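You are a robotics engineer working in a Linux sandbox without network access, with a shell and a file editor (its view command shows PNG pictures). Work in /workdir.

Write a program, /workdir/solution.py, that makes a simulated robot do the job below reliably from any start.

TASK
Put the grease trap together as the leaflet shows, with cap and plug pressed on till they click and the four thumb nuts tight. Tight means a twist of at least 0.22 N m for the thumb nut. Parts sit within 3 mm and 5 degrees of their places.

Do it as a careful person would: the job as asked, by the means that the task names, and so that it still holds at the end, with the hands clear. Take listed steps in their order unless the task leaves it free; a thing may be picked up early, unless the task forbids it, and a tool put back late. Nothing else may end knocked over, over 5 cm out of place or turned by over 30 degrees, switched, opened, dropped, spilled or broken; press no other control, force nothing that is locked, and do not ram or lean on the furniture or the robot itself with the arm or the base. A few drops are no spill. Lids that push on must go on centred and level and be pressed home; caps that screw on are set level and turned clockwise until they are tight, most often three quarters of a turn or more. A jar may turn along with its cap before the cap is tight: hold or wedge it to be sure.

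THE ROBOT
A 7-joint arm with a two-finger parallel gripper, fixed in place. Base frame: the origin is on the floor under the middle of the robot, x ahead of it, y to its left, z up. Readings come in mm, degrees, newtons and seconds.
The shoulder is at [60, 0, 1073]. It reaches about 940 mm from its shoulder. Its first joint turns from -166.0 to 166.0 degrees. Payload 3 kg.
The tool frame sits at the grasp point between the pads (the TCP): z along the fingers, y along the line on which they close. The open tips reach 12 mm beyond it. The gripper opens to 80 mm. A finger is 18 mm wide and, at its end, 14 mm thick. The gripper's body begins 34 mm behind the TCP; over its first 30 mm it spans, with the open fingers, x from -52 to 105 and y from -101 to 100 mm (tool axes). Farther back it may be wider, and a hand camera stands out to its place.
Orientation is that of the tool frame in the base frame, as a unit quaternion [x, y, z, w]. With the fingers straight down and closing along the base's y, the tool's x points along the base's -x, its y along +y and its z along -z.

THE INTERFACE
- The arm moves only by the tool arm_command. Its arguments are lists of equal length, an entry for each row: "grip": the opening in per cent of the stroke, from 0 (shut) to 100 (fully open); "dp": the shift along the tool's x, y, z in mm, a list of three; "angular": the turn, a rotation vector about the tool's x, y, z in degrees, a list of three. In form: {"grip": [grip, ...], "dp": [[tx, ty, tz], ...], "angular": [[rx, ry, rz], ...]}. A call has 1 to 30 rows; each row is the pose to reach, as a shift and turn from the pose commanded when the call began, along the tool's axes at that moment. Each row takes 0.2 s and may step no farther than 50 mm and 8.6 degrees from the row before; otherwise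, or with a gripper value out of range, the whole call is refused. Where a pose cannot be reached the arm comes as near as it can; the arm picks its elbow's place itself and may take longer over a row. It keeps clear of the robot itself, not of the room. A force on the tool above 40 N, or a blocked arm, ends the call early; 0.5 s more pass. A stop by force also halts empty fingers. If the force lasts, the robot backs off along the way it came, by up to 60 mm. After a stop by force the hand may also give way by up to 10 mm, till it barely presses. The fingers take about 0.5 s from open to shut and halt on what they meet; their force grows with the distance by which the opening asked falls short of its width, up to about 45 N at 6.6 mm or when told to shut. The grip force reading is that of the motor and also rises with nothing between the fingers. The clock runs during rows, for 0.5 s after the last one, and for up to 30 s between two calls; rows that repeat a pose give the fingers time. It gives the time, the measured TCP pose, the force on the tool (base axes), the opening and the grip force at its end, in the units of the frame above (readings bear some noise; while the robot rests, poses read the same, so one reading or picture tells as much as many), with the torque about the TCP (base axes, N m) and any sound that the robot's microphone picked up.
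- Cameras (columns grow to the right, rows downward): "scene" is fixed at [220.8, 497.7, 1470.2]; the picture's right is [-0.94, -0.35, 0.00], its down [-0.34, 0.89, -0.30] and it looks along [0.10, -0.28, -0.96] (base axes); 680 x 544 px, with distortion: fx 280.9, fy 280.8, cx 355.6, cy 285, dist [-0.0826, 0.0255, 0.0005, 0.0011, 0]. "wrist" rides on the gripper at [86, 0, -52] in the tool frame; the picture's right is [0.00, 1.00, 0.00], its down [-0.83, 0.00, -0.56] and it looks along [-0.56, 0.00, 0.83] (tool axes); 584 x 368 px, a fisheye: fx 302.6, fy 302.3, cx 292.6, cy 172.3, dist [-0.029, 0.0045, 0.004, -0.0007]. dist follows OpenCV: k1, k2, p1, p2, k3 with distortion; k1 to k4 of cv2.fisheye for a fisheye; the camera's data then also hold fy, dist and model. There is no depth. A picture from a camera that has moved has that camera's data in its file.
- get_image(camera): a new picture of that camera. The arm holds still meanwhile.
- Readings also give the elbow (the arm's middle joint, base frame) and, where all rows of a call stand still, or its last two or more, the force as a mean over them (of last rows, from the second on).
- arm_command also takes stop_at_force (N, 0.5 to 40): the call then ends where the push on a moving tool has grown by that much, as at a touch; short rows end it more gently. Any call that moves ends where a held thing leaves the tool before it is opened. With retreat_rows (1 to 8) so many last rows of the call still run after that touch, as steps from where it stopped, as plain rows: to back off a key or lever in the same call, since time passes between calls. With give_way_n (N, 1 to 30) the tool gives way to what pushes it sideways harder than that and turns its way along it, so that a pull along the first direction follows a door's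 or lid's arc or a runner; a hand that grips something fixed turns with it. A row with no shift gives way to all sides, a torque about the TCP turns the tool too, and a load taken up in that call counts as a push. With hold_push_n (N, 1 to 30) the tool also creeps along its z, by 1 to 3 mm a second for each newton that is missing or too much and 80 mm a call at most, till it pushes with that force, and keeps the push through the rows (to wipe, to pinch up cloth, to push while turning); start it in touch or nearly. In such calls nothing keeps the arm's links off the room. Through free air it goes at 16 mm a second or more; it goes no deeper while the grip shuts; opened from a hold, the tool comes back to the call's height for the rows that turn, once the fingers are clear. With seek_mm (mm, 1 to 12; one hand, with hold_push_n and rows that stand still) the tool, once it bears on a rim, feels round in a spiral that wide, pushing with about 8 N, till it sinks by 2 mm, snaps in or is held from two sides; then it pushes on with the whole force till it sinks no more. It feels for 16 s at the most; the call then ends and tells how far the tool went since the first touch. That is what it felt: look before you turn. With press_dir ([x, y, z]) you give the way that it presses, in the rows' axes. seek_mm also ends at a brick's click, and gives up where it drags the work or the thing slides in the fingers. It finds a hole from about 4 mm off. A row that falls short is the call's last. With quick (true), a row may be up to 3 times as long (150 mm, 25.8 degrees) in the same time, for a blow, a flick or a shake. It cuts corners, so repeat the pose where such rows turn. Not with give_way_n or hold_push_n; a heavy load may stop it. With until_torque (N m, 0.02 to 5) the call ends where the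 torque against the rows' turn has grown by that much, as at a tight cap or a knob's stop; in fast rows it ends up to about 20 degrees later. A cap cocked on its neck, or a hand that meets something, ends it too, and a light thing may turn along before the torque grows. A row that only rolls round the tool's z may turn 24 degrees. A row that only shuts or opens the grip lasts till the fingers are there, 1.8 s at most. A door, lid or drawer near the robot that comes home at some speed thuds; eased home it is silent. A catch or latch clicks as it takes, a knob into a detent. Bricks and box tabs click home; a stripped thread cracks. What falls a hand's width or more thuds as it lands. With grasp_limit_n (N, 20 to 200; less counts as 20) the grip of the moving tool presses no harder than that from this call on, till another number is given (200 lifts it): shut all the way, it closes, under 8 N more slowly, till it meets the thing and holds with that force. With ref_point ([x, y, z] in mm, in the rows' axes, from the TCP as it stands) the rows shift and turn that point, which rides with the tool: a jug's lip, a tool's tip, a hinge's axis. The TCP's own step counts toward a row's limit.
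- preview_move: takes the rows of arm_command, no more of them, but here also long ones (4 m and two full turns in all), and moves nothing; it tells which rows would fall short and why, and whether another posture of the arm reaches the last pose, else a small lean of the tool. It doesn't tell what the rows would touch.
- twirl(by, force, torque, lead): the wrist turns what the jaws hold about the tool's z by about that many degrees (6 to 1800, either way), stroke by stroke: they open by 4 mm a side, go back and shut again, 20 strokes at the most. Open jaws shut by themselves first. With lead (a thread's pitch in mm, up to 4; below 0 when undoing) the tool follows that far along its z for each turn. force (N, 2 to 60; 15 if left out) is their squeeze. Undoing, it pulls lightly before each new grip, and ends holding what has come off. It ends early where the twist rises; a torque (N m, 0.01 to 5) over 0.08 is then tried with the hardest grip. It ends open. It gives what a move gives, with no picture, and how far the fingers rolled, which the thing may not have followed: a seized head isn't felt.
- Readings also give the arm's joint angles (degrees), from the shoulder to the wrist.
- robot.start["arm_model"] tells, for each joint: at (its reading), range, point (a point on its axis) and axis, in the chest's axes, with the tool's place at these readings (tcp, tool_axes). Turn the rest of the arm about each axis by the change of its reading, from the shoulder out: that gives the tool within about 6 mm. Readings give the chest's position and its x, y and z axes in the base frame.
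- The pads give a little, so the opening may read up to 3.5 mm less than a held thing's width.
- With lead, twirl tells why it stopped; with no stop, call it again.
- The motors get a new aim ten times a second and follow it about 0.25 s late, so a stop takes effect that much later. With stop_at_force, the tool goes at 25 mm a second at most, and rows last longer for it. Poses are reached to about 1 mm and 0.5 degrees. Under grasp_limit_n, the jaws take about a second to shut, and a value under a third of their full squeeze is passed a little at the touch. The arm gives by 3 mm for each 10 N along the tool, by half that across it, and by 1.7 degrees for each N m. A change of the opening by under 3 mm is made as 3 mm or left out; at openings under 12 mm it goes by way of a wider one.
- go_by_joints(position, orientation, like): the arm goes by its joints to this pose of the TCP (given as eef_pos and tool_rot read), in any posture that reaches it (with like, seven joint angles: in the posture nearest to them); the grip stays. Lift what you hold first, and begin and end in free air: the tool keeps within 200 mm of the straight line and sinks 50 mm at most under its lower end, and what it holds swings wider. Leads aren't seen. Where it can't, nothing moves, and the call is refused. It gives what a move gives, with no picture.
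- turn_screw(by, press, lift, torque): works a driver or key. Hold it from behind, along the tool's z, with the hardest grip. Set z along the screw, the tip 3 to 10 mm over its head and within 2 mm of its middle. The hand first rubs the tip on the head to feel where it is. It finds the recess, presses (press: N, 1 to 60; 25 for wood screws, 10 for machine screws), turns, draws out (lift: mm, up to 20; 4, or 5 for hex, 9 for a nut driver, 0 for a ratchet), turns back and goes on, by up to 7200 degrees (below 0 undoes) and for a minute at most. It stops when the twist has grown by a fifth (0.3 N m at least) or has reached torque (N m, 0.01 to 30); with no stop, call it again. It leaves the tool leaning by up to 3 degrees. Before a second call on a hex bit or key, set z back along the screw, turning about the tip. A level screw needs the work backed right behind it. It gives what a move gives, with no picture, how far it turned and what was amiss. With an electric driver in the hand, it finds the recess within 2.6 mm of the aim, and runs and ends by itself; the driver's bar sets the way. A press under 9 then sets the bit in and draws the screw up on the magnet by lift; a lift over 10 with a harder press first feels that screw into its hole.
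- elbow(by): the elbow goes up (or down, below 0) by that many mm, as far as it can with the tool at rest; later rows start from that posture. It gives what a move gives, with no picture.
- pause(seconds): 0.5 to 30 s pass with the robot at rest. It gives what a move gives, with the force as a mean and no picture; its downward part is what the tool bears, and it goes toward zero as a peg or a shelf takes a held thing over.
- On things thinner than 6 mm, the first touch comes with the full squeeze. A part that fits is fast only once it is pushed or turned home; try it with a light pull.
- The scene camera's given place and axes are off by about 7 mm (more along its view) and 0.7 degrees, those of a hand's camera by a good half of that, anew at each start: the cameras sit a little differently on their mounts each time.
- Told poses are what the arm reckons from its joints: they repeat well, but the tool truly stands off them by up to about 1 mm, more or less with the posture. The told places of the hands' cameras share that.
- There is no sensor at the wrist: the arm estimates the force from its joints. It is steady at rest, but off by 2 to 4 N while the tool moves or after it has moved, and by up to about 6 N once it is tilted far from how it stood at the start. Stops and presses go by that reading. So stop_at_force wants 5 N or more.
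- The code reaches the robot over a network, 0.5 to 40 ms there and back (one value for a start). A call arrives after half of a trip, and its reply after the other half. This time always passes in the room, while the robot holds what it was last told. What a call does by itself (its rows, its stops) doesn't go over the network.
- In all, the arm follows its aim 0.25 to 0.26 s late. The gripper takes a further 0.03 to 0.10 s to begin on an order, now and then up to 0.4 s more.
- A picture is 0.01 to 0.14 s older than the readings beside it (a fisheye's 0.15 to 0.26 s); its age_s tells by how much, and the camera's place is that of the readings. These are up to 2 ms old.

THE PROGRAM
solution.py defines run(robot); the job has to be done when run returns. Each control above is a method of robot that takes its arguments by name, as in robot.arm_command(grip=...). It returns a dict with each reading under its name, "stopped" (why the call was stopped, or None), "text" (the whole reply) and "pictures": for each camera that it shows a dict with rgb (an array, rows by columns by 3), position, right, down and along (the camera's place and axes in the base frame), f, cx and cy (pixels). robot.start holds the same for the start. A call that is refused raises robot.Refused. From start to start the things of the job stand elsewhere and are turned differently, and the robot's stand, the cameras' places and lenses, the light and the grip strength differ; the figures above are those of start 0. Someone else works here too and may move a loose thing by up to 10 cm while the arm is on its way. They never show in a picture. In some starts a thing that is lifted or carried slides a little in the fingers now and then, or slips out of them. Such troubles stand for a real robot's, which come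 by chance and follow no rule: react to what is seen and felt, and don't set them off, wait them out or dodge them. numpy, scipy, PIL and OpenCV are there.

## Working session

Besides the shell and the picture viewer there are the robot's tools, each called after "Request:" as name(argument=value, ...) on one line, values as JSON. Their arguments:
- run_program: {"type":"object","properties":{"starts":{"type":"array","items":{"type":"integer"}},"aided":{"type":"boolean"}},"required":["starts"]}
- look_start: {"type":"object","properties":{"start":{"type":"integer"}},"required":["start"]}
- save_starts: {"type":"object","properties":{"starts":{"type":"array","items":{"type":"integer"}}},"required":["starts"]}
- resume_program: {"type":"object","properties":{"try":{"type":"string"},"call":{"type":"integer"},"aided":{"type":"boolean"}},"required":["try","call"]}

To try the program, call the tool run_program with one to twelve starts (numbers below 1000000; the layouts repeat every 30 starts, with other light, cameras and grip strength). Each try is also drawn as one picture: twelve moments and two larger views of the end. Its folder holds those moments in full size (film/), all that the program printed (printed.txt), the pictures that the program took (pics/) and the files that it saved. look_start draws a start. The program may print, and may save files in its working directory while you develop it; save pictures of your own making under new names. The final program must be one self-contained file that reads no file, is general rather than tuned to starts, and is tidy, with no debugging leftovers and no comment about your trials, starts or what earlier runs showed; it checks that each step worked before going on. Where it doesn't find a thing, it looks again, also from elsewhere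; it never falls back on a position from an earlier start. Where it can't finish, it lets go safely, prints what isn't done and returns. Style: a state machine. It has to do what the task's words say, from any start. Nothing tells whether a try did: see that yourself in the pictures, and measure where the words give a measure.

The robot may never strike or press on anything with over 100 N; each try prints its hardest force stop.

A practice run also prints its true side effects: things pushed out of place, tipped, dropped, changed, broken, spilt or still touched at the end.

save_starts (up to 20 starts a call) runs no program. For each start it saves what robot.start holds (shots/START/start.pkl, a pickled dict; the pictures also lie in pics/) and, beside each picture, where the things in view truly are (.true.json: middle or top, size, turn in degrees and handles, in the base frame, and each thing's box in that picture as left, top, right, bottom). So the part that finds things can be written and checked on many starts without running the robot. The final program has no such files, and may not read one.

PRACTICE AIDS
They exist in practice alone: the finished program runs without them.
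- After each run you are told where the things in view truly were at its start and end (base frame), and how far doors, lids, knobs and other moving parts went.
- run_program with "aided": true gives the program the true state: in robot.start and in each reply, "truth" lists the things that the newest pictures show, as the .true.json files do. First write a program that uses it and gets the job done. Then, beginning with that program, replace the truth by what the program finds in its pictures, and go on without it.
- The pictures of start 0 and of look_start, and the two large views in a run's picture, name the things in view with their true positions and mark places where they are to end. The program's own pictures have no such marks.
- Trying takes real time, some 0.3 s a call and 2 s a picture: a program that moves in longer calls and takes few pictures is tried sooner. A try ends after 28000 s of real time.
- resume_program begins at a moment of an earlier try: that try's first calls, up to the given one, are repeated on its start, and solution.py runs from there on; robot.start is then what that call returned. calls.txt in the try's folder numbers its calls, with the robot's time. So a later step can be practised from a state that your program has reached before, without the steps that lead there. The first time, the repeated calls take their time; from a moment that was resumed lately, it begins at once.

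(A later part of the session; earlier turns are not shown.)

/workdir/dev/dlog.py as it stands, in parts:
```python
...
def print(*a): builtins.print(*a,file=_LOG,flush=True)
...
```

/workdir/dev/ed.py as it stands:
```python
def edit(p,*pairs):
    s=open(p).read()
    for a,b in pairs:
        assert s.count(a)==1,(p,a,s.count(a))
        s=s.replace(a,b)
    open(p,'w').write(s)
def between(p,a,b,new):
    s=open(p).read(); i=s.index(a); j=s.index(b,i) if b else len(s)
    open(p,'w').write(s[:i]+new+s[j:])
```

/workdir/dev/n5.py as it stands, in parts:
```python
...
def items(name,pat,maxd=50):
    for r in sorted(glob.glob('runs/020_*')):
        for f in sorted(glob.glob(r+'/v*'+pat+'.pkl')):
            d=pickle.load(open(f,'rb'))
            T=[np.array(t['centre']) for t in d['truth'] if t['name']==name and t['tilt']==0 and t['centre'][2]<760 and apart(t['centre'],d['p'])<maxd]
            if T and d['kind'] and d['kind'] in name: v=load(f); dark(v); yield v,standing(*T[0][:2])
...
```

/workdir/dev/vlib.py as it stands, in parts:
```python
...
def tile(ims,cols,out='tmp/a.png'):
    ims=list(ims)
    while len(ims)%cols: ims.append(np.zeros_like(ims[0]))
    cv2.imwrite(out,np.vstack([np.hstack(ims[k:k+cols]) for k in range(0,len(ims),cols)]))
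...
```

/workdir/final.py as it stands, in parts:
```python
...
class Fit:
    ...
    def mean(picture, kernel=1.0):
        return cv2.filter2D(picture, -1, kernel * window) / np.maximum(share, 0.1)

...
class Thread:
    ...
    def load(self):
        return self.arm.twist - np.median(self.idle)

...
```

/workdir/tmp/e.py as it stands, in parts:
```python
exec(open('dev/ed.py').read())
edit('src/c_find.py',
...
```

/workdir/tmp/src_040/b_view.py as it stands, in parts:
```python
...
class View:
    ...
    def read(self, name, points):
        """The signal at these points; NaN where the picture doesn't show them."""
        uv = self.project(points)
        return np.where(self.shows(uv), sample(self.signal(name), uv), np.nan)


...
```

```bash
cd /workdir; cat src/b_view.py
```

```text
# ---------------------------------------------------------------- the hand's camera

CAMERA_PLACE = np.array([86.0, 0.0, -52.0])
HUES = {"red": (0, 13), "orange": (22, 11), "yellow": (48, 13), "green": (138, 38), "blue": (219, 22)}


def sample(image, uv):
    flat = np.ascontiguousarray(uv.reshape(-1, uv.shape[-2], 2), np.float32)
    return cv2.remap(image, flat, None, cv2.INTER_CUBIC, borderMode=cv2.BORDER_REPLICATE).reshape(uv.shape[:-1])


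def corners(low, high):
    return np.array([[x, y, z] for x in (low[0], high[0]) for y in (low[1], high[1]) for z in (low[2], high[2])], float)


class View:
    """A picture of the hand's camera. The mount is that camera's error: a shift and a turn in its own axes."""

    def __init__(self, picture, tool_position, opening, mount):
        self.focal = np.array([picture["f"], picture["fy"]])
        self.centre = np.array([picture["cx"], picture["cy"]])
        self.lens = np.array(picture["dist"], float)
        told = Rotation.from_matrix(np.column_stack([picture["right"], picture["down"], picture["along"]])).as_matrix()
        nominal = Rotation.from_matrix([[0, -0.8271, -0.5621], [1, 0, 0], [0, -0.5621, 0.8271]]).as_matrix()
        self.tool = np.array(tool_position, float), told @ nominal.T
        self.told = carry(self.tool, CAMERA_PLACE), told
        self.remount(mount)
        rgb = picture["rgb"].astype(np.float32)
        plain = rgb[(rgb.max(2) - rgb.min(2) < 0.22 * rgb.max(2)) & (rgb.max(2) < 235)].mean(0)
        self.rgb = cv2.GaussianBlur(rgb * (plain.mean() / plain), (0, 0), 0.7)
        self.signals = {}
        self.clear = np.zeros(rgb.shape[:2], np.uint8)
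        self.clear[3:-34, 3:-3] = 1
        self.clear[cv2.dilate((cv2.blur(rgb.max(2), (5, 5)) < 1.5).astype(np.uint8), np.ones((15, 15))) > 0] = 0
        for side in (-1, 1):
            y = side * (opening / 2 + np.array([-1.5, 15.0, 30.0]))
            self.hide(carry(self.tool, np.vstack([corners((-10, y[0], -12), (10, y[1], 13)),
                                                  corners((-12, y[0], -36), (12, y[2], -22))])))

    def remount(self, mount):
        self.eye, self.axes = compose(self.told, (mount[:3], turn(mount[3:])))

    def hide(self, points):
        """Leaves out the part of the picture that a body with these corners covers."""
        spread = (points[:, None] + points[None]).reshape(-1, 3) / 2
        cv2.fillConvexPoly(self.clear, cv2.convexHull(np.round(self.project(spread)).astype(np.int32)), 0)

    def project(self, points):
        p = (np.asarray(points, float) - self.eye) @ self.axes
        off = np.hypot(p[..., 0], p[..., 1]) + 1e-9
        angle = np.minimum(np.arctan2(off, p[..., 2]), 1.6)
        bent = angle * np.polyval([*self.lens[::-1], 1.0], angle ** 2)
        return p[..., :2] * (bent / off)[..., None] * self.focal + self.centre

    def rays(self, uv):
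        p = (np.asarray(uv, float) - self.centre) / self.focal
        bent = np.linalg.norm(p, axis=-1) + 1e-9
        angle = bent
        for _ in range(6):
            angle = bent / np.polyval([*self.lens[::-1], 1.0], angle ** 2)
        return np.concatenate([p * (np.sin(angle) / bent)[..., None], np.cos(angle)[..., None]], -1) @ self.axes.T

    def on_level(self, uv, z):
        ray = self.rays(uv)
        return self.eye + ray * ((z - self.eye[2]) / np.minimum(ray[..., 2], -1e-3))[..., None]

    def shows(self, uv):
        u, v = np.round(uv[..., 0]).astype(int), np.round(uv[..., 1]).astype(int)
        rows, columns = self.clear.shape
        return self.clear[np.clip(v, 0, rows - 1), np.clip(u, 0, columns - 1)] > 0

    def signal(self, name):
        """'light' and 'dark' are brightness, 'black' is the nuts' bluish dark, a colour is its strength,
        and 'is ' with a colour goes from 0 to 1."""
        if name not in self.signals:
            if name in ("light", "dark"):
                image = self.rgb.mean(2) * (1 if name == "light" else -1)
            elif name == "black":
                bluish = np.clip(cv2.GaussianBlur(self.rgb[..., 2] - self.rgb[..., 0], (0, 0), 0.8), -8, 8)
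                image = -80 * np.log(np.maximum(self.rgb.mean(2) - 2.5 * bluish, 0) + 10)
            else:
                hue, strength = cv2.split(cv2.cvtColor(self.rgb, cv2.COLOR_RGB2HSV))[0], np.ptp(self.rgb, axis=2)
                middle, width = HUES[name.split()[-1]]
                near = np.clip(1.5 * (1.4 - np.abs(wrap(hue - middle)) / width), 0, 1)
                pure = np.clip((strength / (self.rgb.max(2) + 15) - 0.22) / 0.16, 0, 1)
                image = near * (pure if name.startswith("is ") else strength)
            self.signals[name] = image.astype(np.float32)
        return self.signals[name]

    def read(self, name, points):
        """The signal at these points; NaN where the picture doesn't show them."""
        uv = self.project(points)
        return np.where(self.shows(uv), sample(self.signal(name), uv), np.nan)


# ---------------------------------------------------------------- fitting outlines to pictures


class Edge:
    """Points on an edge of a model, with its direction and the way that leads out of the body.

    The kind says what the signal does there: 'falls' outwards, 'jumps' either way, or has a 'ridge' 3 mm wide.
    """

    def __init__(self, points, along, outward, signal, kind="falls", weight=1.0):
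        self.points = np.asarray(points, float).reshape(-1, 3)
        self.along = np.broadcast_to(along, self.points.shape)
        self.outward = np.broadcast_to(outward, self.points.shape)
        self.signal, self.kind, self.weight = signal, kind, weight


def line_edge(a, b, outward, signal, kind="falls", weight=1.0, spacing=5.0):
    a, b = np.array(a, float), np.array(b, float)
    count = max(3, int(np.linalg.norm(b - a) / spacing))
    share = (np.arange(count)[:, None] + 0.5) / count
    return Edge(a + (b - a) * share, unit(b - a), outward, signal, kind, weight)


def frame_edges(centre, half_x, half_y, signal, kind="falls", weight=1.0, margin=2.0, spacing=5.0):
    """The four sides of a level rectangle."""
    edges = []
    for out, run in (([half_x, 0, 0], [0, half_y - margin, 0]), ([0, half_y, 0], [half_x - margin, 0, 0])):
        for side in (-1, 1):
            middle = np.add(centre, np.multiply(out, side))
            edges.append(line_edge(middle - run, middle + run, unit(out) * side, signal, kind, weight, spacing))
    return edges


def arc_edge(centre, radius, signal, kind="falls", weight=1.0, middle=0.0, span=360.0, count=36, hole=False):
    angle = np.radians(middle + span * ((np.arange(count) + 0.5) / count - 0.5))
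    out = np.column_stack([np.cos(angle), np.sin(angle), 0 * angle])
    return Edge(np.add(centre, out * radius), np.cross(UP, out), -out if hole else out, signal, kind, weight)


def block_edges(eye, low, high, signal, weight=1.0, spacing=4.0):
    """The outline of a block as it is seen from the eye, less its foot."""
    faces = [(axis, side) for axis in range(3) for side in (0, 1)]
    bounds = np.array([low, high], float)
    seen = {(axis, side): (eye[axis] - bounds[side, axis]) * (2 * side - 1) > 0 for axis, side in faces}
    edges = []
    for first in faces:
        for second in faces:
            if first[0] != second[0] and seen[first] and not seen[second] and (2, 0) not in (first, second):
                ends = bounds.copy()
                outward = np.zeros(3)
                for axis, side in (first, second):
                    ends[:, axis] = bounds[side, axis]
                    outward[axis] = 2 * side - 1
                inset = 0.08 * (ends[1] - ends[0])
                edges.append(line_edge(ends[0] + inset, ends[1] - inset, outward, signal, "falls", weight, spacing))
    return edges


@dataclass
class Drum:
    """A stretch of a turned part: its heights, its radius, the signal that shows it, and its lobes."""
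    low: float
    top: float
    radius: float
    signal: str
    lobes: int = 0
    depth: float = 0.0

    def size(self, angle):
        return self.radius - self.depth * (1 - np.cos(self.lobes * angle)) / 2

    def contains(self, points):
        x, y, z = np.moveaxis(points, -1, 0)
        return (z > self.low) & (z < self.top) & (np.hypot(x, y) < self.size(np.arctan2(y, x)))

    def outline(self, eye):
        """Points where its surface turns away from the eye, with the edge's direction and the way out."""
        angle = np.linspace(0, 2 * np.pi, 8 * self.lobes or 2 * int(self.radius), endpoint=False)[:, None] + 0.05
        out = np.hstack([np.cos(angle), np.sin(angle), 0 * angle])
        along = unit(np.cross(UP, out) * self.size(angle) - out * self.depth * self.lobes * np.sin(self.lobes * angle) / 2)
        rim, normal = out * self.size(angle), np.cross(along, UP)
        facing = ((eye - rim) * normal).sum(1)
        parts = [np.stack([rim + UP * z, along, normal + UP * way])[:, (facing > 0) != ((eye[2] - z) * way > 0)]
                 for z, way in ((self.low, -1), (self.top, 1))]
        neighbours = np.array([np.roll(facing, 1), np.roll(facing, -1)])
        flanks = ((neighbours * facing < 0) & (np.abs(facing) <= np.abs(neighbours))).any(0)
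        heights = np.linspace(self.low + 2, self.top - 2, min(int((self.top - self.low) / 3.5), 11))
        parts += [np.stack([rim + UP * z, 0 * rim + UP, normal])[:, flanks] for z in heights]
        return np.concatenate(parts, axis=1)


def turned_edges(eye, drums, kind="falls"):
    """The outline of a turned part from any side, less what the part itself hides."""
    edges = []
    for drum in drums:
        points, along, outward = drum.outline(eye)
        ray = unit(points - eye)
        depths = np.arange(-36.0, 36.0, 2.0)
        beside = points + 0.6 * unit(outward - ray * (outward * ray).sum(1)[:, None])
        probes = beside[:, None] + ray[:, None] * depths[:, None]
        hidden = [other.contains(probes) & ((depths < 0) | (other.signal == drum.signal)) for other in drums]
        free = ~np.any(hidden, axis=(0, 2))
        edges += [Edge(points[free], along[free], outward[free], drum.signal, kind)] if free.any() else []
    return edges


def trace(view, pose, edge, reach):
    """Looks across an edge by so many pixels: where it was seen, the normal there, and how clearly."""
    points = carry(pose, edge.points)
    uv = view.project(points)
    along = unit(view.project(points + 0.5 * edge.along @ pose[1].T) - uv + 1e-9)
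    normal = along[:, ::-1] * [1, -1]
    outward = ((view.project(points + 0.5 * edge.outward @ pose[1].T) - uv) * normal).sum(1) * 2
    normal *= np.where(outward < 0, -1, 1)[:, None]
    offsets = np.arange(-reach, reach + 0.01, 0.25 if reach < 5 else 0.5)
    image = view.signal(edge.signal)

    def profile(shift):
        return sample(image, uv[:, None] + normal[:, None] * (offsets + shift)[..., None])

    if edge.kind == "ridge":
        side = np.clip(2.0 * np.abs(outward), 2.0, 7.0)[:, None]
        inside, outside = profile(-side), profile(side)
        top = (profile(-0.2 * side) + profile(0.2 * side)) / 2
        response = np.minimum(top - inside, top - outside) + 0.1 * (top - inside)
    else:
        response = profile(-1.0) - profile(1.0)
        response = np.abs(response) if edge.kind == "jumps" else response
    best = (response * (1 - 0.4 * (offsets / reach) ** 2)).argmax(1).clip(1, len(offsets) - 2)
    rows = np.arange(len(uv))
    for _ in range(2):
        best = (best + np.argmax([response[rows, best + k] for k in (-1, 0, 1)], axis=0) - 1).clip(1, len(offsets) - 2)
    before, peak, after = (response[rows, best + k] for k in (-1, 0, 1))
    bend = np.minimum(before - 2 * peak + after, -1e-6)
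    offset = offsets[best] + np.clip(0.5 * (before - after) / bend, -1, 1) * (offsets[1] - offsets[0])
    found = uv + normal * offset[:, None]
    shown = view.shows(uv) & view.shows(uv + 3 * normal) & view.shows(uv - 3 * normal)
    clarity = np.clip((peak - 2.0) / 8.0, 0, 1) * (peak >= np.maximum(before, after)) * shown
    return found, normal, clarity, shown


class Fit:
    """Moves a model until its edges lie on those of the pictures.

    model(eye) gives the edges that show from a place; freedom gives, for shifts along the axes (the model's, unless
    others are given) and turns about them, how far off the guess may be (0 holds it). With a mount, the camera's
    error is found as well.
    """

    def __init__(self, views, model, guess, freedom, reaches=(8, 5, 3, 2), mount=None, axes=None):
        self.views, self.model, self.guess, self.mount = views, model, guess, mount
        self.axes = guess[1] if axes is None else axes
        spread = np.array([*freedom, *([0] * 6 if mount is None else [3, 3, 6, 0.5, 0.5, 0.5])], float)
        self.free = np.flatnonzero(spread)
        self.spread = spread[self.free]
        self.change = np.zeros(12)
        self.pose = self.apply(self.change)
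        for reach in reaches:
            self.match(reach)
            self.solve(max(0.5, reach / 4))
        self.match(2.5)
        close = np.abs(self.misses(self.change)) < 1.2
        self.shown = float(self.visible.mean())
        self.support = float((self.clarity * close).sum() / max((self.weights * self.visible).sum(), 1e-6))

    def apply(self, change):
        if self.mount is not None:
            for view in self.views:
                view.remount(self.mount + change[6:])
        return self.guess[0] + self.axes @ change[:3], turn(self.axes @ change[3:6]) @ self.guess[1]

    def match(self, reach):
        self.matches, columns = [], []
        for view in self.views:
            edges = self.model(carry(inverse(self.pose), view.eye))
            traces = [trace(view, self.pose, edge, reach) for edge in edges]
            found, normal, clarity, shown = (np.concatenate(part) for part in zip(*traces))
            weights = np.concatenate([np.full(len(edge.points), edge.weight) for edge in edges])
            self.matches.append((view, np.vstack([edge.points for edge in edges]), found, normal))
            columns.append((clarity * weights, weights, shown))
        self.clarity, self.weights, self.visible = (np.concatenate(part) for part in zip(*columns))

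    def misses(self, change):
        pose = self.apply(change)
        return np.concatenate([((view.project(carry(pose, points)) - found) * normal).sum(1)
                               for view, points, found, normal in self.matches])

    def solve(self, scale):
        miss = self.misses(self.change)
        slopes = np.column_stack([(self.misses(self.change + 0.01 * np.eye(12)[k]) - miss) * 100 for k in self.free])
        step = np.zeros(len(self.free))
        for width in (3 * scale, 2 * scale, scale, scale, scale):
            weight = self.clarity / (1 + ((miss + slopes @ step) / width) ** 2) ** 2
            step = -np.linalg.solve((slopes.T * weight) @ slopes + np.diag(self.spread ** -2.0),
                                    (slopes.T * weight) @ miss + self.change[self.free] / self.spread ** 2)
        self.change[self.free] += step
        self.pose = self.apply(self.change)

    def support_in(self, view):
        return Fit([view], self.model, self.pose, [0.01] * 6, ()).support
```

```bash
cd /workdir; cat dev/show.py; cat dev/vlib.py; python3 dev/show.py tmp/a.png 1 2 runs/041_start162/v020_find.pkl runs/041_start162/v019_calibrate.pkl runs/041_start163/v004_survey.pkl runs/041_start163/v009_calibrate.pkl
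```

```text
import sys,pickle,cv2,numpy as np
# show.py out scale cols files...
out,sc,cols=sys.argv[1],float(sys.argv[2]),int(sys.argv[3]); ims=[]
for f in sys.argv[4:]:
    rot=f.endswith('@'); f=f.rstrip('@')
    crop=None
    if ':' in f: f,c=f.split(':'); crop=list(map(int,c.split(',')))
    if f.endswith('pkl'):
        im=pickle.load(open(f,'rb'))['pic']['rgb']; im=(im if im.ndim==3 else cv2.imdecode(im,1))[:,:,::-1].copy()
    else: im=cv2.imread(f)
    if crop: im=im[crop[1]:crop[3],crop[0]:crop[2]]
    if rot: im=im[::-1,::-1]
    im=cv2.resize(im,None,fx=sc,fy=sc,interpolation=cv2.INTER_CUBIC if sc>1 else cv2.INTER_AREA); cv2.putText(im,f.split('/')[-1][:-4],(4,16),0,.55,(0,255,255),1); ims.append(im)
H=max(i.shape[0] for i in ims);W=max(i.shape[1] for i in ims)
ims=[cv2.copyMakeBorder(i,0,H-i.shape[0],0,W-i.shape[1],0) for i in ims]
while len(ims)%cols: ims.append(np.zeros_like(ims[0]))
cv2.imwrite(out,np.vstack([np.hstack(ims[k:k+cols]) for k in range(0,len(ims),cols)]))
import sys,glob,pickle,time,os
for f in sorted(glob.glob('/workdir/src/[a-e]*.py')): exec(compile(open(f).read(),f,'exec'))
np.set_printoptions(precision=2,suppress=True,linewidth=170)
def load(f,mount=None,told=False):
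    d=pickle.load(open(f,'rb'))
    if d['pic']['rgb'].ndim<3: d['pic']['rgb']=cv2.imdecode(d['pic']['rgb'],1)
    mount=d.get('mount',np.zeros(6)) if mount is None else mount
    v=View(d['pic'],d['p'],d['opening'],mount); v.d=d; v.name=f
    if told: v.told=(np.array(d['pic']['position']),v.told[1]); v.remount(mount)
    return v
def truth(run):
    T={}
    for t in pickle.load(open(run+'/truth.pk','rb')): T.setdefault(t['name'],[]).append(standing(*t['centre'][:2],t['yaw']))
    return T
def draw(v,model,pose,sc=3,crop=None,mask=False):
    im=np.clip(v.rgb[:,:,::-1],0,255); im=(255*(im/255.)**.75).astype(np.uint8)
    if mask: im[v.clear==0]//=2
    im=cv2.resize(im,None,fx=sc,fy=sc,interpolation=cv2.INTER_CUBIC); pts=[]
    for e in model(carry(inverse(pose),v.eye)):
        uv=(v.project(carry(pose,e.points))+.5)*sc-.5; pts.append(uv); cl=trace(v,pose,e,2.5)[2]
        for p,c in zip(uv,cl): cv2.circle(im,tuple(np.round(p).astype(int)),1,(0,255,0) if c>.5 else (0,0,255),-1)
    if crop:
        c=np.vstack(pts).mean(0); im=cv2.getRectSubPix(im,crop,tuple(map(float,c)))
    return im
def tile(ims,cols,out='tmp/a.png'):
    ims=list(ims)
    while len(ims)%cols: ims.append(np.zeros_like(ims[0]))
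    cv2.imwrite(out,np.vstack([np.hstack(ims[k:k+cols]) for k in range(0,len(ims),cols)]))
def pp(pose): return np.r_[pose[0],bearing(pose[1][:,0])]

def shapefit(items,make,x0,reaches=(6,4,3,2,2,2),prior=None,verbose=True,mount=None):
    """items: (view,pose); make(x,eye,k)->edges. fits the shape parameters; mount(x,k) may give the mount of item k"""
    x=np.array(x0,float)+1e-3; x0=x.copy(); pr=np.full(len(x),20.) if prior is None else np.array(prior,float)
    three=make.__code__.co_argcount==3
    mk=(lambda x,e,k:make(x,e,k)) if three else (lambda x,e,k:make(x,e))
    for reach in reaches:
        M=[]
        for k,(v,pose) in enumerate(items):
            if mount: v.remount(mount(x,k))
            eye=carry(inverse(pose),v.eye); es=mk(x,eye,k); tr=[trace(v,pose,e,reach) for e in es]
            f,n,cl,sh=[np.concatenate(p) for p in zip(*tr)]
            M.append((v,pose,eye,f,n,cl*np.concatenate([np.full(len(e.points),e.weight) for e in es])))
        def res(x):
            r=[]
            for k,(v,pose,eye,found,normal,cl) in enumerate(M):
                if mount: v.remount(mount(x,k))
                P=np.vstack([e.points for e in mk(x,eye,k)]); r.append(((v.project(carry(pose,P))-found)*normal).sum(1))
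            return np.concatenate(r)
        r=res(x); J=np.column_stack([(res(x+1e-5*e)-r)*1e5 for e in np.eye(len(x))]); cl=np.concatenate([m[-1] for m in M]); st=0*x; sc=max(.5,reach/4)
        for wd in (3*sc,2*sc,sc,sc,sc):
            w=cl/(1+((r+J@st)/wd)**2)**2; H=(J.T*w)@J+np.diag(pr**-2)
            st=-np.linalg.solve(H,(J.T*w)@r+(x-x0)/pr**2)
        x=x+st
    r=res(x)
    if verbose: print(x,'\nsd',np.sqrt(np.diag(np.linalg.inv(H)))*.4,'med',np.median(np.abs(r[cl>.5])))
    return x
```

View /workdir/tmp/a.png

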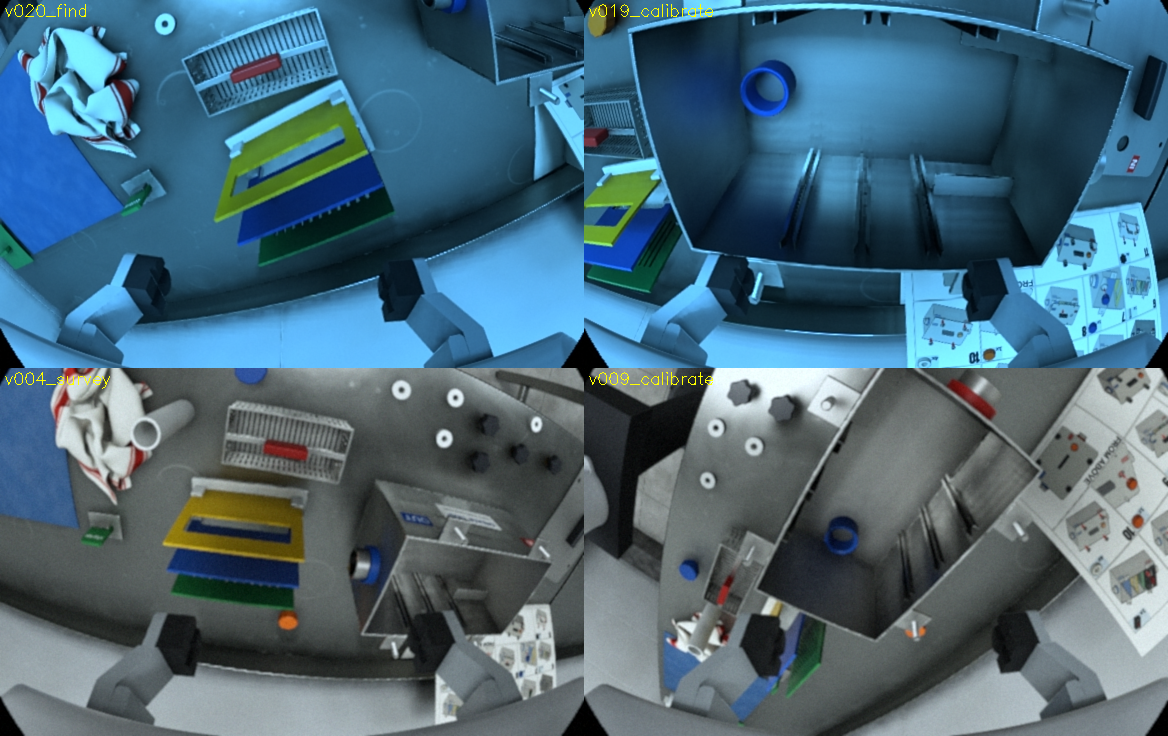

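```bash
cd /workdir; cat > dev/cast.py <<'E'
import glob,pickle,cv2,numpy as np,re
seen={}
for r in sorted(glob.glob('runs/*_start*')):
    n=int(r.split('start')[1]); fs=sorted(glob.glob(r+'/v00[1-5]*.pkl'))
    if n in seen or not fs: continue
    try: d=pickle.load(open(fs[-1],'rb'))
    except Exception: continue
    im=d['pic']['rgb']; im=(im if im.ndim==3 else cv2.imdecode(im,1)).astype(float)
    ok=(im.max(2)<235)&(im.max(2)>40); p=im[ok]; m=np.median(p/p.mean(1,keepdims=True),0)
    pl=im[(np.ptp(im,axis=2)<.22*im.max(2))&(im.max(2)<235)].mean(0)
    seen[n]=(m,pl/pl.mean(),np.median(im.mean(2)),(im.max(2)>250).mean())
rows=sorted(seen.items(),key=lambda kv:-np.ptp(kv[1][0]))
print(len(rows))
for n,(m,pl,b,c) in rows[:16]: print(n,m.round(2),pl.round(2),round(b),round(c,2))
print(sorted(round(v[2]) for v in seen.values()))
E
python3 dev/cast.py; ls shots | wc -l; ls shots | tr '\n' ' '
```

```text
75
162 [0.52 1.06 1.41] [0.96 0.98 1.06] 103 0.04
185 [1.18 0.98 0.83] [1.11 0.98 0.92] 84 0.0
120 [1.12 1.01 0.87] [1.1  1.01 0.89] 96 0.0
93 [1.1  1.03 0.87] [1.09 1.02 0.89] 93 0.0
140 [1.09 1.02 0.88] [1.08 1.02 0.89] 101 0.01
131 [1.09 1.02 0.88] [1.09 1.02 0.89] 77 0.0
66 [1.1  0.99 0.91] [1.09 0.99 0.92] 103 0.0
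190 [1.08 1.03 0.89] [1.07 1.03 0.9 ] 83 0.0
137 [1.08 1.02 0.9 ] [1.07 1.02 0.91] 118 0.01
117 [1.08 1.   0.91] [1.08 1.   0.92] 97 0.0
92 [1.07 1.02 0.91] [1.07 1.02 0.91] 91 0.0
119 [1.08 1.   0.92] [1.07 1.   0.93] 98 0.0
122 [1.07 1.01 0.92] [1.07 1.01 0.92] 79 0.0
183 [1.08 0.99 0.92] [1.07 0.99 0.93] 92 0.0
139 [1.06 1.02 0.92] [1.06 1.02 0.92] 115 0.01
143 [1.06 1.02 0.92] [1.05 1.02 0.93] 100 0.0
[77, 78, 78, 79, 80, 83, 84, 84, 86, 87, 87, 88, 88, 88, 88, 89, 90, 90, 91, 92, 92, 92, 92, 93, 93, 93, 93, 93, 93, 93, 94, 95, 96, 96, 96, 96, 96, 97, 97, 98, 98, 98, 100, 100, 100, 101, 101, 101, 101, 102, 102, 102, 102, 102, 103, 103, 103, 104, 106, 106, 107, 107, 111, 111, 111, 113, 114, 114, 115, 115, 118, 120, 121, 123, 139]
30
0 1 10 11 12 13 14 15 16 17 18 19 2 20 21 22 23 24 25 26 27 28 29 3 4 5 6 7 8 9 
```

Request:
save_starts(starts=[1000,1001,1002,1003,1004,1005,1006,1007,1008,1009,1010,1011,1012,1013,1014,1015,1016,1017,1018,1019])

```text
shots/1000: start.pkl, pics/000_scene.true.json, pics/000_wrist.true.json
shots/1001: start.pkl, pics/000_scene.true.json, pics/000_wrist.true.json
shots/1002: start.pkl, pics/000_scene.true.json, pics/000_wrist.true.json
shots/1003: start.pkl, pics/000_scene.true.json, pics/000_wrist.true.json
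shots/1004: start.pkl, pics/000_scene.true.json, pics/000_wrist.true.json
shots/1005: start.pkl, pics/000_scene.true.json, pics/000_wrist.true.json
shots/1006: start.pkl, pics/000_scene.true.json, pics/000_wrist.true.json
shots/1007: start.pkl, pics/000_scene.true.json, pics/000_wrist.true.json
shots/1008: start.pkl, pics/000_scene.true.json, pics/000_wrist.true.json
shots/1009: start.pkl, pics/000_scene.true.json, pics/000_wrist.true.json
shots/1010: start.pkl, pics/000_scene.true.json, pics/000_wrist.true.json
shots/1011: start.pkl, pics/000_scene.true.json, pics/000_wrist.true.json
shots/1012: start.pkl, pics/000_scene.true.json, pics/000_wrist.true.json
shots/1013: start.pkl, pics/000_scene.true.json, pics/000_wrist.true.json
shots/1014: start.pkl, pics/000_scene.true.json, pics/000_wrist.true.json
shots/1015: start.pkl, pics/000_scene.true.json, pics/000_wrist.true.json
shots/1016: start.pkl, pics/000_scene.true.json, pics/000_wrist.true.json
shots/1017: start.pkl, pics/000_scene.true.json, pics/000_wrist.true.json
shots/1018: start.pkl, pics/000_scene.true.json, pics/000_wrist.true.json
shots/1019: start.pkl, pics/000_scene.true.json, pics/000_wrist.true.json
```

Request:
save_starts(starts=[1020,1021,1022,1023,1024,1025,1026,1027,1028,1029,1030,1031,1032,1033,1034,1035,1036,1037,1038,1039])

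```text
shots/1020: start.pkl, pics/000_scene.true.json, pics/000_wrist.true.json
shots/1021: start.pkl, pics/000_scene.true.json, pics/000_wrist.true.json
shots/1022: start.pkl, pics/000_scene.true.json, pics/000_wrist.true.json
shots/1023: start.pkl, pics/000_scene.true.json, pics/000_wrist.true.json
shots/1024: start.pkl, pics/000_scene.true.json, pics/000_wrist.true.json
shots/1025: start.pkl, pics/000_scene.true.json, pics/000_wrist.true.json
shots/1026: start.pkl, pics/000_scene.true.json, pics/000_wrist.true.json
shots/1027: start.pkl, pics/000_scene.true.json, pics/000_wrist.true.json
shots/1028: start.pkl, pics/000_scene.true.json, pics/000_wrist.true.json
shots/1029: start.pkl, pics/000_scene.true.json, pics/000_wrist.true.json
shots/1030: start.pkl, pics/000_scene.true.json, pics/000_wrist.true.json
shots/1031: start.pkl, pics/000_scene.true.json, pics/000_wrist.true.json
shots/1032: start.pkl, pics/000_scene.true.json, pics/000_wrist.true.json
shots/1033: start.pkl, pics/000_scene.true.json, pics/000_wrist.true.json
shots/1034: start.pkl, pics/000_scene.true.json, pics/000_wrist.true.json
shots/1035: start.pkl, pics/000_scene.true.json, pics/000_wrist.true.json
shots/1036: start.pkl, pics/000_scene.true.json, pics/000_wrist.true.json
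shots/1037: start.pkl, pics/000_scene.true.json, pics/000_wrist.true.json
shots/1038: start.pkl, pics/000_scene.true.json, pics/000_wrist.true.json
shots/1039: start.pkl, pics/000_scene.true.json, pics/000_wrist.true.json
```

Request:
save_starts(starts=[1040,1041,1042,1043,1044,1045,1046,1047,1048,1049,1050,1051,1052,1053,1054,1055,1056,1057,1058,1059])

```text
shots/1040: start.pkl, pics/000_scene.true.json, pics/000_wrist.true.json
shots/1041: start.pkl, pics/000_scene.true.json, pics/000_wrist.true.json
shots/1042: start.pkl, pics/000_scene.true.json, pics/000_wrist.true.json
shots/1043: start.pkl, pics/000_scene.true.json, pics/000_wrist.true.json
shots/1044: start.pkl, pics/000_scene.true.json, pics/000_wrist.true.json
shots/1045: start.pkl, pics/000_scene.true.json, pics/000_wrist.true.json
shots/1046: start.pkl, pics/000_scene.true.json, pics/000_wrist.true.json
shots/1047: start.pkl, pics/000_scene.true.json, pics/000_wrist.true.json
shots/1048: start.pkl, pics/000_scene.true.json, pics/000_wrist.true.json
shots/1049: start.pkl, pics/000_scene.true.json, pics/000_wrist.true.json
shots/1050: start.pkl, pics/000_scene.true.json, pics/000_wrist.true.json
shots/1051: start.pkl, pics/000_scene.true.json, pics/000_wrist.true.json
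shots/1052: start.pkl, pics/000_scene.true.json, pics/000_wrist.true.json
shots/1053: start.pkl, pics/000_scene.true.json, pics/000_wrist.true.json
shots/1054: start.pkl, pics/000_scene.true.json, pics/000_wrist.true.json
shots/1055: start.pkl, pics/000_scene.true.json, pics/000_wrist.true.json
shots/1056: start.pkl, pics/000_scene.true.json, pics/000_wrist.true.json
shots/1057: start.pkl, pics/000_scene.true.json, pics/000_wrist.true.json
shots/1058: start.pkl, pics/000_scene.true.json, pics/000_wrist.true.json
shots/1059: start.pkl, pics/000_scene.true.json, pics/000_wrist.true.json
```

Request:
save_starts(starts=[1060,1061,1062,1063,1064,1065,1066,1067,1068,1069,1070,1071,1072,1073,1074,1075,1076,1077,1078,1079])

```text
shots/1060: start.pkl, pics/000_scene.true.json, pics/000_wrist.true.json
shots/1061: start.pkl, pics/000_scene.true.json, pics/000_wrist.true.json
shots/1062: start.pkl, pics/000_scene.true.json, pics/000_wrist.true.json
shots/1063: start.pkl, pics/000_scene.true.json, pics/000_wrist.true.json
shots/1064: start.pkl, pics/000_scene.true.json, pics/000_wrist.true.json
shots/1065: start.pkl, pics/000_scene.true.json, pics/000_wrist.true.json
shots/1066: start.pkl, pics/000_scene.true.json, pics/000_wrist.true.json
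shots/1067: start.pkl, pics/000_scene.true.json, pics/000_wrist.true.json
shots/1068: start.pkl, pics/000_scene.true.json, pics/000_wrist.true.json
shots/1069: start.pkl, pics/000_scene.true.json, pics/000_wrist.true.json
shots/1070: start.pkl, pics/000_scene.true.json, pics/000_wrist.true.json
shots/1071: start.pkl, pics/000_scene.true.json, pics/000_wrist.true.json
shots/1072: start.pkl, pics/000_scene.true.json, pics/000_wrist.true.json
shots/1073: start.pkl, pics/000_scene.true.json, pics/000_wrist.true.json
shots/1074: start.pkl, pics/000_scene.true.json, pics/000_wrist.true.json
shots/1075: start.pkl, pics/000_scene.true.json, pics/000_wrist.true.json
shots/1076: start.pkl, pics/000_scene.true.json, pics/000_wrist.true.json
shots/1077: start.pkl, pics/000_scene.true.json, pics/000_wrist.true.json
shots/1078: start.pkl, pics/000_scene.true.json, pics/000_wrist.true.json
shots/1079: start.pkl, pics/000_scene.true.json, pics/000_wrist.true.json
```

Request:
save_starts(starts=[1080,1081,1082,1083,1084,1085,1086,1087,1088,1089,1090,1091,1092,1093,1094,1095,1096,1097,1098,1099])

```text
shots/1080: start.pkl, pics/000_scene.true.json, pics/000_wrist.true.json
shots/1081: start.pkl, pics/000_scene.true.json, pics/000_wrist.true.json
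shots/1082: start.pkl, pics/000_scene.true.json, pics/000_wrist.true.json
shots/1083: start.pkl, pics/000_scene.true.json, pics/000_wrist.true.json
shots/1084: start.pkl, pics/000_scene.true.json, pics/000_wrist.true.json
shots/1085: start.pkl, pics/000_scene.true.json, pics/000_wrist.true.json
shots/1086: start.pkl, pics/000_scene.true.json, pics/000_wrist.true.json
shots/1087: start.pkl, pics/000_scene.true.json, pics/000_wrist.true.json
shots/1088: start.pkl, pics/000_scene.true.json, pics/000_wrist.true.json
shots/1089: start.pkl, pics/000_scene.true.json, pics/000_wrist.true.json
shots/1090: start.pkl, pics/000_scene.true.json, pics/000_wrist.true.json
shots/1091: start.pkl, pics/000_scene.true.json, pics/000_wrist.true.json
shots/1092: start.pkl, pics/000_scene.true.json, pics/000_wrist.true.json
shots/1093: start.pkl, pics/000_scene.true.json, pics/000_wrist.true.json
shots/1094: start.pkl, pics/000_scene.true.json, pics/000_wrist.true.json
shots/1095: start.pkl, pics/000_scene.true.json, pics/000_wrist.true.json
shots/1096: start.pkl, pics/000_scene.true.json, pics/000_wrist.true.json
shots/1097: start.pkl, pics/000_scene.true.json, pics/000_wrist.true.json
shots/1098: start.pkl, pics/000_scene.true.json, pics/000_wrist.true.json
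shots/1099: start.pkl, pics/000_scene.true.json, pics/000_wrist.true.json
```

Request:
save_starts(starts=[1100,1101,1102,1103,1104,1105,1106,1107,1108,1109,1110,1111,1112,1113,1114,1115,1116,1117,1118,1119])

```text
shots/1100: start.pkl, pics/000_scene.true.json, pics/000_wrist.true.json
shots/1101: start.pkl, pics/000_scene.true.json, pics/000_wrist.true.json
shots/1102: start.pkl, pics/000_scene.true.json, pics/000_wrist.true.json
shots/1103: start.pkl, pics/000_scene.true.json, pics/000_wrist.true.json
shots/1104: start.pkl, pics/000_scene.true.json, pics/000_wrist.true.json
shots/1105: start.pkl, pics/000_scene.true.json, pics/000_wrist.true.json
shots/1106: start.pkl, pics/000_scene.true.json, pics/000_wrist.true.json
shots/1107: start.pkl, pics/000_scene.true.json, pics/000_wrist.true.json
shots/1108: start.pkl, pics/000_scene.true.json, pics/000_wrist.true.json
shots/1109: start.pkl, pics/000_scene.true.json, pics/000_wrist.true.json
shots/1110: start.pkl, pics/000_scene.true.json, pics/000_wrist.true.json
shots/1111: start.pkl, pics/000_scene.true.json, pics/000_wrist.true.json
shots/1112: start.pkl, pics/000_scene.true.json, pics/000_wrist.true.json
shots/1113: start.pkl, pics/000_scene.true.json, pics/000_wrist.true.json
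shots/1114: start.pkl, pics/000_scene.true.json, pics/000_wrist.true.json
shots/1115: start.pkl, pics/000_scene.true.json, pics/000_wrist.true.json
shots/1116: start.pkl, pics/000_scene.true.json, pics/000_wrist.true.json
shots/1117: start.pkl, pics/000_scene.true.json, pics/000_wrist.true.json
shots/1118: start.pkl, pics/000_scene.true.json, pics/000_wrist.true.json
shots/1119: start.pkl, pics/000_scene.true.json, pics/000_wrist.true.json
```

Request:
save_starts(starts=[1120,1121,1122,1123,1124,1125,1126,1127,1128,1129,1130,1131,1132,1133,1134,1135,1136,1137,1138,1139])

```text
shots/1120: start.pkl, pics/000_scene.true.json, pics/000_wrist.true.json
shots/1121: start.pkl, pics/000_scene.true.json, pics/000_wrist.true.json
shots/1122: start.pkl, pics/000_scene.true.json, pics/000_wrist.true.json
shots/1123: start.pkl, pics/000_scene.true.json, pics/000_wrist.true.json
shots/1124: start.pkl, pics/000_scene.true.json, pics/000_wrist.true.json
shots/1125: start.pkl, pics/000_scene.true.json, pics/000_wrist.true.json
shots/1126: start.pkl, pics/000_scene.true.json, pics/000_wrist.true.json
shots/1127: start.pkl, pics/000_scene.true.json, pics/000_wrist.true.json
shots/1128: start.pkl, pics/000_scene.true.json, pics/000_wrist.true.json
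shots/1129: start.pkl, pics/000_scene.true.json, pics/000_wrist.true.json
shots/1130: start.pkl, pics/000_scene.true.json, pics/000_wrist.true.json
shots/1131: start.pkl, pics/000_scene.true.json, pics/000_wrist.true.json
shots/1132: start.pkl, pics/000_scene.true.json, pics/000_wrist.true.json
shots/1133: start.pkl, pics/000_scene.true.json, pics/000_wrist.true.json
shots/1134: start.pkl, pics/000_scene.true.json, pics/000_wrist.true.json
shots/1135: start.pkl, pics/000_scene.true.json, pics/000_wrist.true.json
shots/1136: start.pkl, pics/000_scene.true.json, pics/000_wrist.true.json
shots/1137: start.pkl, pics/000_scene.true.json, pics/000_wrist.true.json
shots/1138: start.pkl, pics/000_scene.true.json, pics/000_wrist.true.json
shots/1139: start.pkl, pics/000_scene.true.json, pics/000_wrist.true.json
```

Request:
save_starts(starts=[1140,1141,1142,1143,1144,1145,1146,1147,1148,1149,1150,1151,1152,1153,1154,1155,1156,1157,1158,1159])

```text
shots/1140: start.pkl, pics/000_scene.true.json, pics/000_wrist.true.json
shots/1141: start.pkl, pics/000_scene.true.json, pics/000_wrist.true.json
shots/1142: start.pkl, pics/000_scene.true.json, pics/000_wrist.true.json
shots/1143: start.pkl, pics/000_scene.true.json, pics/000_wrist.true.json
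shots/1144: start.pkl, pics/000_scene.true.json, pics/000_wrist.true.json
shots/1145: start.pkl, pics/000_scene.true.json, pics/000_wrist.true.json
shots/1146: start.pkl, pics/000_scene.true.json, pics/000_wrist.true.json
shots/1147: start.pkl, pics/000_scene.true.json, pics/000_wrist.true.json
shots/1148: start.pkl, pics/000_scene.true.json, pics/000_wrist.true.json
shots/1149: start.pkl, pics/000_scene.true.json, pics/000_wrist.true.json
shots/1150: start.pkl, pics/000_scene.true.json, pics/000_wrist.true.json
shots/1151: start.pkl, pics/000_scene.true.json, pics/000_wrist.true.json
shots/1152: start.pkl, pics/000_scene.true.json, pics/000_wrist.true.json
shots/1153: start.pkl, pics/000_scene.true.json, pics/000_wrist.true.json
shots/1154: start.pkl, pics/000_scene.true.json, pics/000_wrist.true.json
shots/1155: start.pkl, pics/000_scene.true.json, pics/000_wrist.true.json
shots/1156: start.pkl, pics/000_scene.true.json, pics/000_wrist.true.json
shots/1157: start.pkl, pics/000_scene.true.json, pics/000_wrist.true.json
shots/1158: start.pkl, pics/000_scene.true.json, pics/000_wrist.true.json
shots/1159: start.pkl, pics/000_scene.true.json, pics/000_wrist.true.json
```

```bash
cd /workdir; cat > dev/cast2.py <<'E'
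import glob,pickle,cv2,numpy as np
R=[]
for f in glob.glob('shots/*/start.pkl'):
    n=int(f.split('/')[1]); d=pickle.load(open(f,'rb')); row=[n]
    for c in ('wrist','scene'):
        im=d['pictures'][c]['rgb'].astype(np.float32); ok=(im.max(2)<235)&(im.max(2)>40); p=im[ok]; m=np.median(p/p.mean(1,keepdims=True),0)
        g=im.mean(2); noise=np.median(np.abs(g-cv2.GaussianBlur(g,(0,0),1.2))[ok])*1.48
        sharp=np.percentile(np.abs(cv2.Laplacian(cv2.GaussianBlur(g,(0,0),.8),cv2.CV_32F)),99.5)/np.percentile(np.abs(cv2.Sobel(cv2.GaussianBlur(g,(0,0),2.5),cv2.CV_32F,1,0)),99.5)
        row+=[*m,np.median(g),(im.max(2)>250).mean(),noise,sharp]
    R.append(row)
R=np.array(R); np.set_printoptions(precision=2,suppress=True,linewidth=170); print(len(R))
for name,key in (('cast',-np.ptp(R[:,1:4],axis=1)),('dark',R[:,4]),('bright',-R[:,4]),('clip',-R[:,5]),('noise',-R[:,6]),('blur',R[:,7])):
    print(name,'median',np.abs(np.median(key)).round(2)); print(R[np.argsort(key)[:(8 if name=='cast' else 4)]][:,:11])
E
python3 dev/cast2.py
```

```text
190
cast median 0.1
[[1045.      1.14    1.      0.86  108.33    0.      1.12    0.33    1.07    1.      0.92]
 [1107.      1.13    1.01    0.86   84.      0.      1.01    0.27    1.09    1.      0.91]
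 [1148.      1.13    0.99    0.87   93.      0.      2.21    0.23    1.06    1.01    0.93]
 [   3.      1.11    1.03    0.86   81.67    0.      2.06    0.37    1.05    1.04    0.91]
 [1119.      1.11    1.01    0.88   96.67    0.      1.92    0.35    1.05    1.02    0.93]
 [1150.      1.1     1.02    0.88   89.      0.      2.02    0.26    1.14    1.01    0.85]
 [1145.      1.09    1.03    0.88   98.33    0.      1.16    0.35    1.04    1.02    0.94]
 [1044.      1.09    1.02    0.88  106.33    0.01    2.13    0.33    1.09    1.01    0.9 ]]
dark median 95.33
[[1144.      0.97    1.02    1.     76.67    0.      1.86    0.29    0.97    1.02    1.01]
 [1013.      0.97    1.03    0.99   76.67    0.      1.07    0.21    0.99    1.02    0.98]
 [1127.      1.06    1.01    0.93   77.      0.      1.2     0.36    1.06    1.01    0.94]
 [1149.      1.05    1.01    0.94   77.      0.      2.13    0.29    1.01    1.      0.99]]
bright median 95.33
[[1103.      1.02    1.02    0.96  138.33    0.02    2.24    0.31    1.06    1.      0.94]
 [1073.      0.99    1.01    1.    126.67    0.02    1.36    0.33    0.96    1.      1.03]
 [1075.      1.01    1.      0.98  124.      0.      1.42    0.39    1.04    0.99    0.97]
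 [  21.      0.99    1.03    0.97  123.67    0.02    1.03    0.29    1.06    1.01    0.92]]
clip median 0.0
[[1014.      1.02    1.01    0.96  121.33    0.05    2.51    0.4     1.03    1.      0.96]
 [1157.      1.06    1.01    0.92  120.33    0.04    1.2     0.29    1.06    1.01    0.93]
 [1131.      1.05    1.02    0.93  114.67    0.04    1.72    0.31    1.05    1.02    0.93]
 [1069.      1.04    1.02    0.94  120.67    0.03    1.88    0.31    1.04    1.02    0.94]]
noise median 1.55
[[1048.      1.01    1.      0.99  114.33    0.03    2.81    0.38    0.96    1.      1.04]
 [1036.      1.02    1.02    0.96  106.      0.      2.81    0.39    0.99    1.02    0.98]
 [1047.      1.03    1.01    0.96   84.67    0.      2.73    0.34    1.02    0.99    0.99]
 [1151.      1.03    1.03    0.94  105.      0.01    2.72    0.3     1.01    1.02    0.97]]
blur median 0.3
[[1113.      1.03    1.03    0.94  101.67    0.      1.32    0.19    1.02    1.02    0.95]
 [1135.      1.03    1.02    0.94  109.      0.      2.31    0.21    1.01    1.03    0.97]
 [1158.      1.06    1.02    0.92   92.      0.      1.55    0.21    1.02    1.      0.98]
 [1032.      1.01    1.04    0.95  100.33    0.      1.      0.21    1.05    1.02    0.93]]
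```

```bash
cd /workdir; cat > dev/cast3.py <<'E'
import glob,pickle,cv2,numpy as np,sys
np.set_printoptions(precision=2,suppress=True,linewidth=170)
for r in sys.argv[1:]:
    fs=sorted(glob.glob('runs/'+r+'/v*.pkl')); M=[]
    for f in fs:
        im=pickle.load(open(f,'rb'))['pic']['rgb']; im=(im if im.ndim==3 else cv2.imdecode(im,1)).astype(float)
        ok=(im.max(2)<235)&(im.max(2)>40); p=im[ok]; M.append(np.median(p/p.mean(1,keepdims=True),0))
    M=np.array(M); print(r,len(M),'min',M.min(0),'med',np.median(M,0),'max',M.max(0))
E
python3 dev/cast3.py 041_start162 041_start163 039_start150 039_start151 039_start152; ls runs/041_start162/film | head -3; python3 dev/show.py tmp/a.png 0.6 2 $(ls runs/041_start162/film/* | head -2)
```

```text
041_start162 227 min [0.5  1.05 1.4 ] med [0.52 1.06 1.41] max [0.53 1.07 1.43]
041_start163 156 min [0.95 1.02 1.01] med [0.96 1.02 1.02] max [0.96 1.03 1.03]
039_start150 122 min [1.05 1.01 0.91] med [1.05 1.02 0.92] max [1.06 1.02 0.94]
039_start151 148 min [0.98 1.02 0.97] med [0.99 1.03 0.98] max [1.   1.03 1.  ]
039_start152 135 min [1.03 1.   0.94] med [1.04 1.   0.95] max [1.05 1.01 0.97]
00_0s.png
01_45s.png
02_93s.png
```

View /workdir/tmp/a.png

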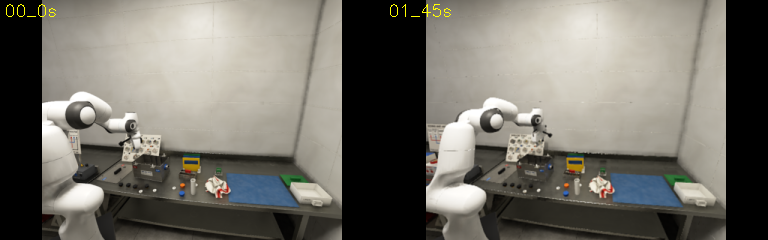

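```bash
cd /workdir; python3 - <<'E'
exec(open('dev/ed.py').read())
edit('src/b_view.py',
("""        rgb = picture["rgb"].astype(np.float32)
        plain = rgb[(rgb.max(2) - rgb.min(2) < 0.22 * rgb.max(2)) & (rgb.max(2) < 235)].mean(0)
        self.rgb = cv2.GaussianBlur(rgb * (plain.mean() / plain), (0, 0), 0.7)
""","""        rgb = picture["rgb"].astype(np.float32)
        self.rgb = cv2.GaussianBlur(balanced(rgb), (0, 0), 0.7)
"""),
("""class View:
""","""def balanced(rgb):
    \"\"\"The picture without its colour cast, taking most of what it shows for grey. Burnt-out channels follow the others.\"\"\"
    lit = rgb[(rgb.max(2) > 30) & (rgb.max(2) < 235)]
    even = lit / np.median(lit / lit.mean(1, keepdims=True), axis=0)
    grey = lit[np.ptp(even, axis=1) < 0.22 * even.max(1)].mean(0)
    even = rgb * (grey.mean() / grey)
    return np.where(rgb > 245, np.maximum(even, np.median(even, axis=2, keepdims=True)), even)


class View:
"""))
E
cat > dev/t_cast.py <<'E'
exec(open('dev/vlib.py').read())
fs=['runs/041_start162/v020_find.pkl','runs/041_start162/v019_calibrate.pkl','runs/041_start162/v003_survey.pkl','runs/041_start162/v002_survey.pkl']
ims=[]
for f in fs:
    v=load(f); print(v.rgb.dtype); ims.append(np.clip(v.rgb[:,:,::-1],0,255).astype(np.uint8))
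tile(ims,2)
E
python3 dev/t_cast.py
```

```text
float32
float32
float32
float32
```

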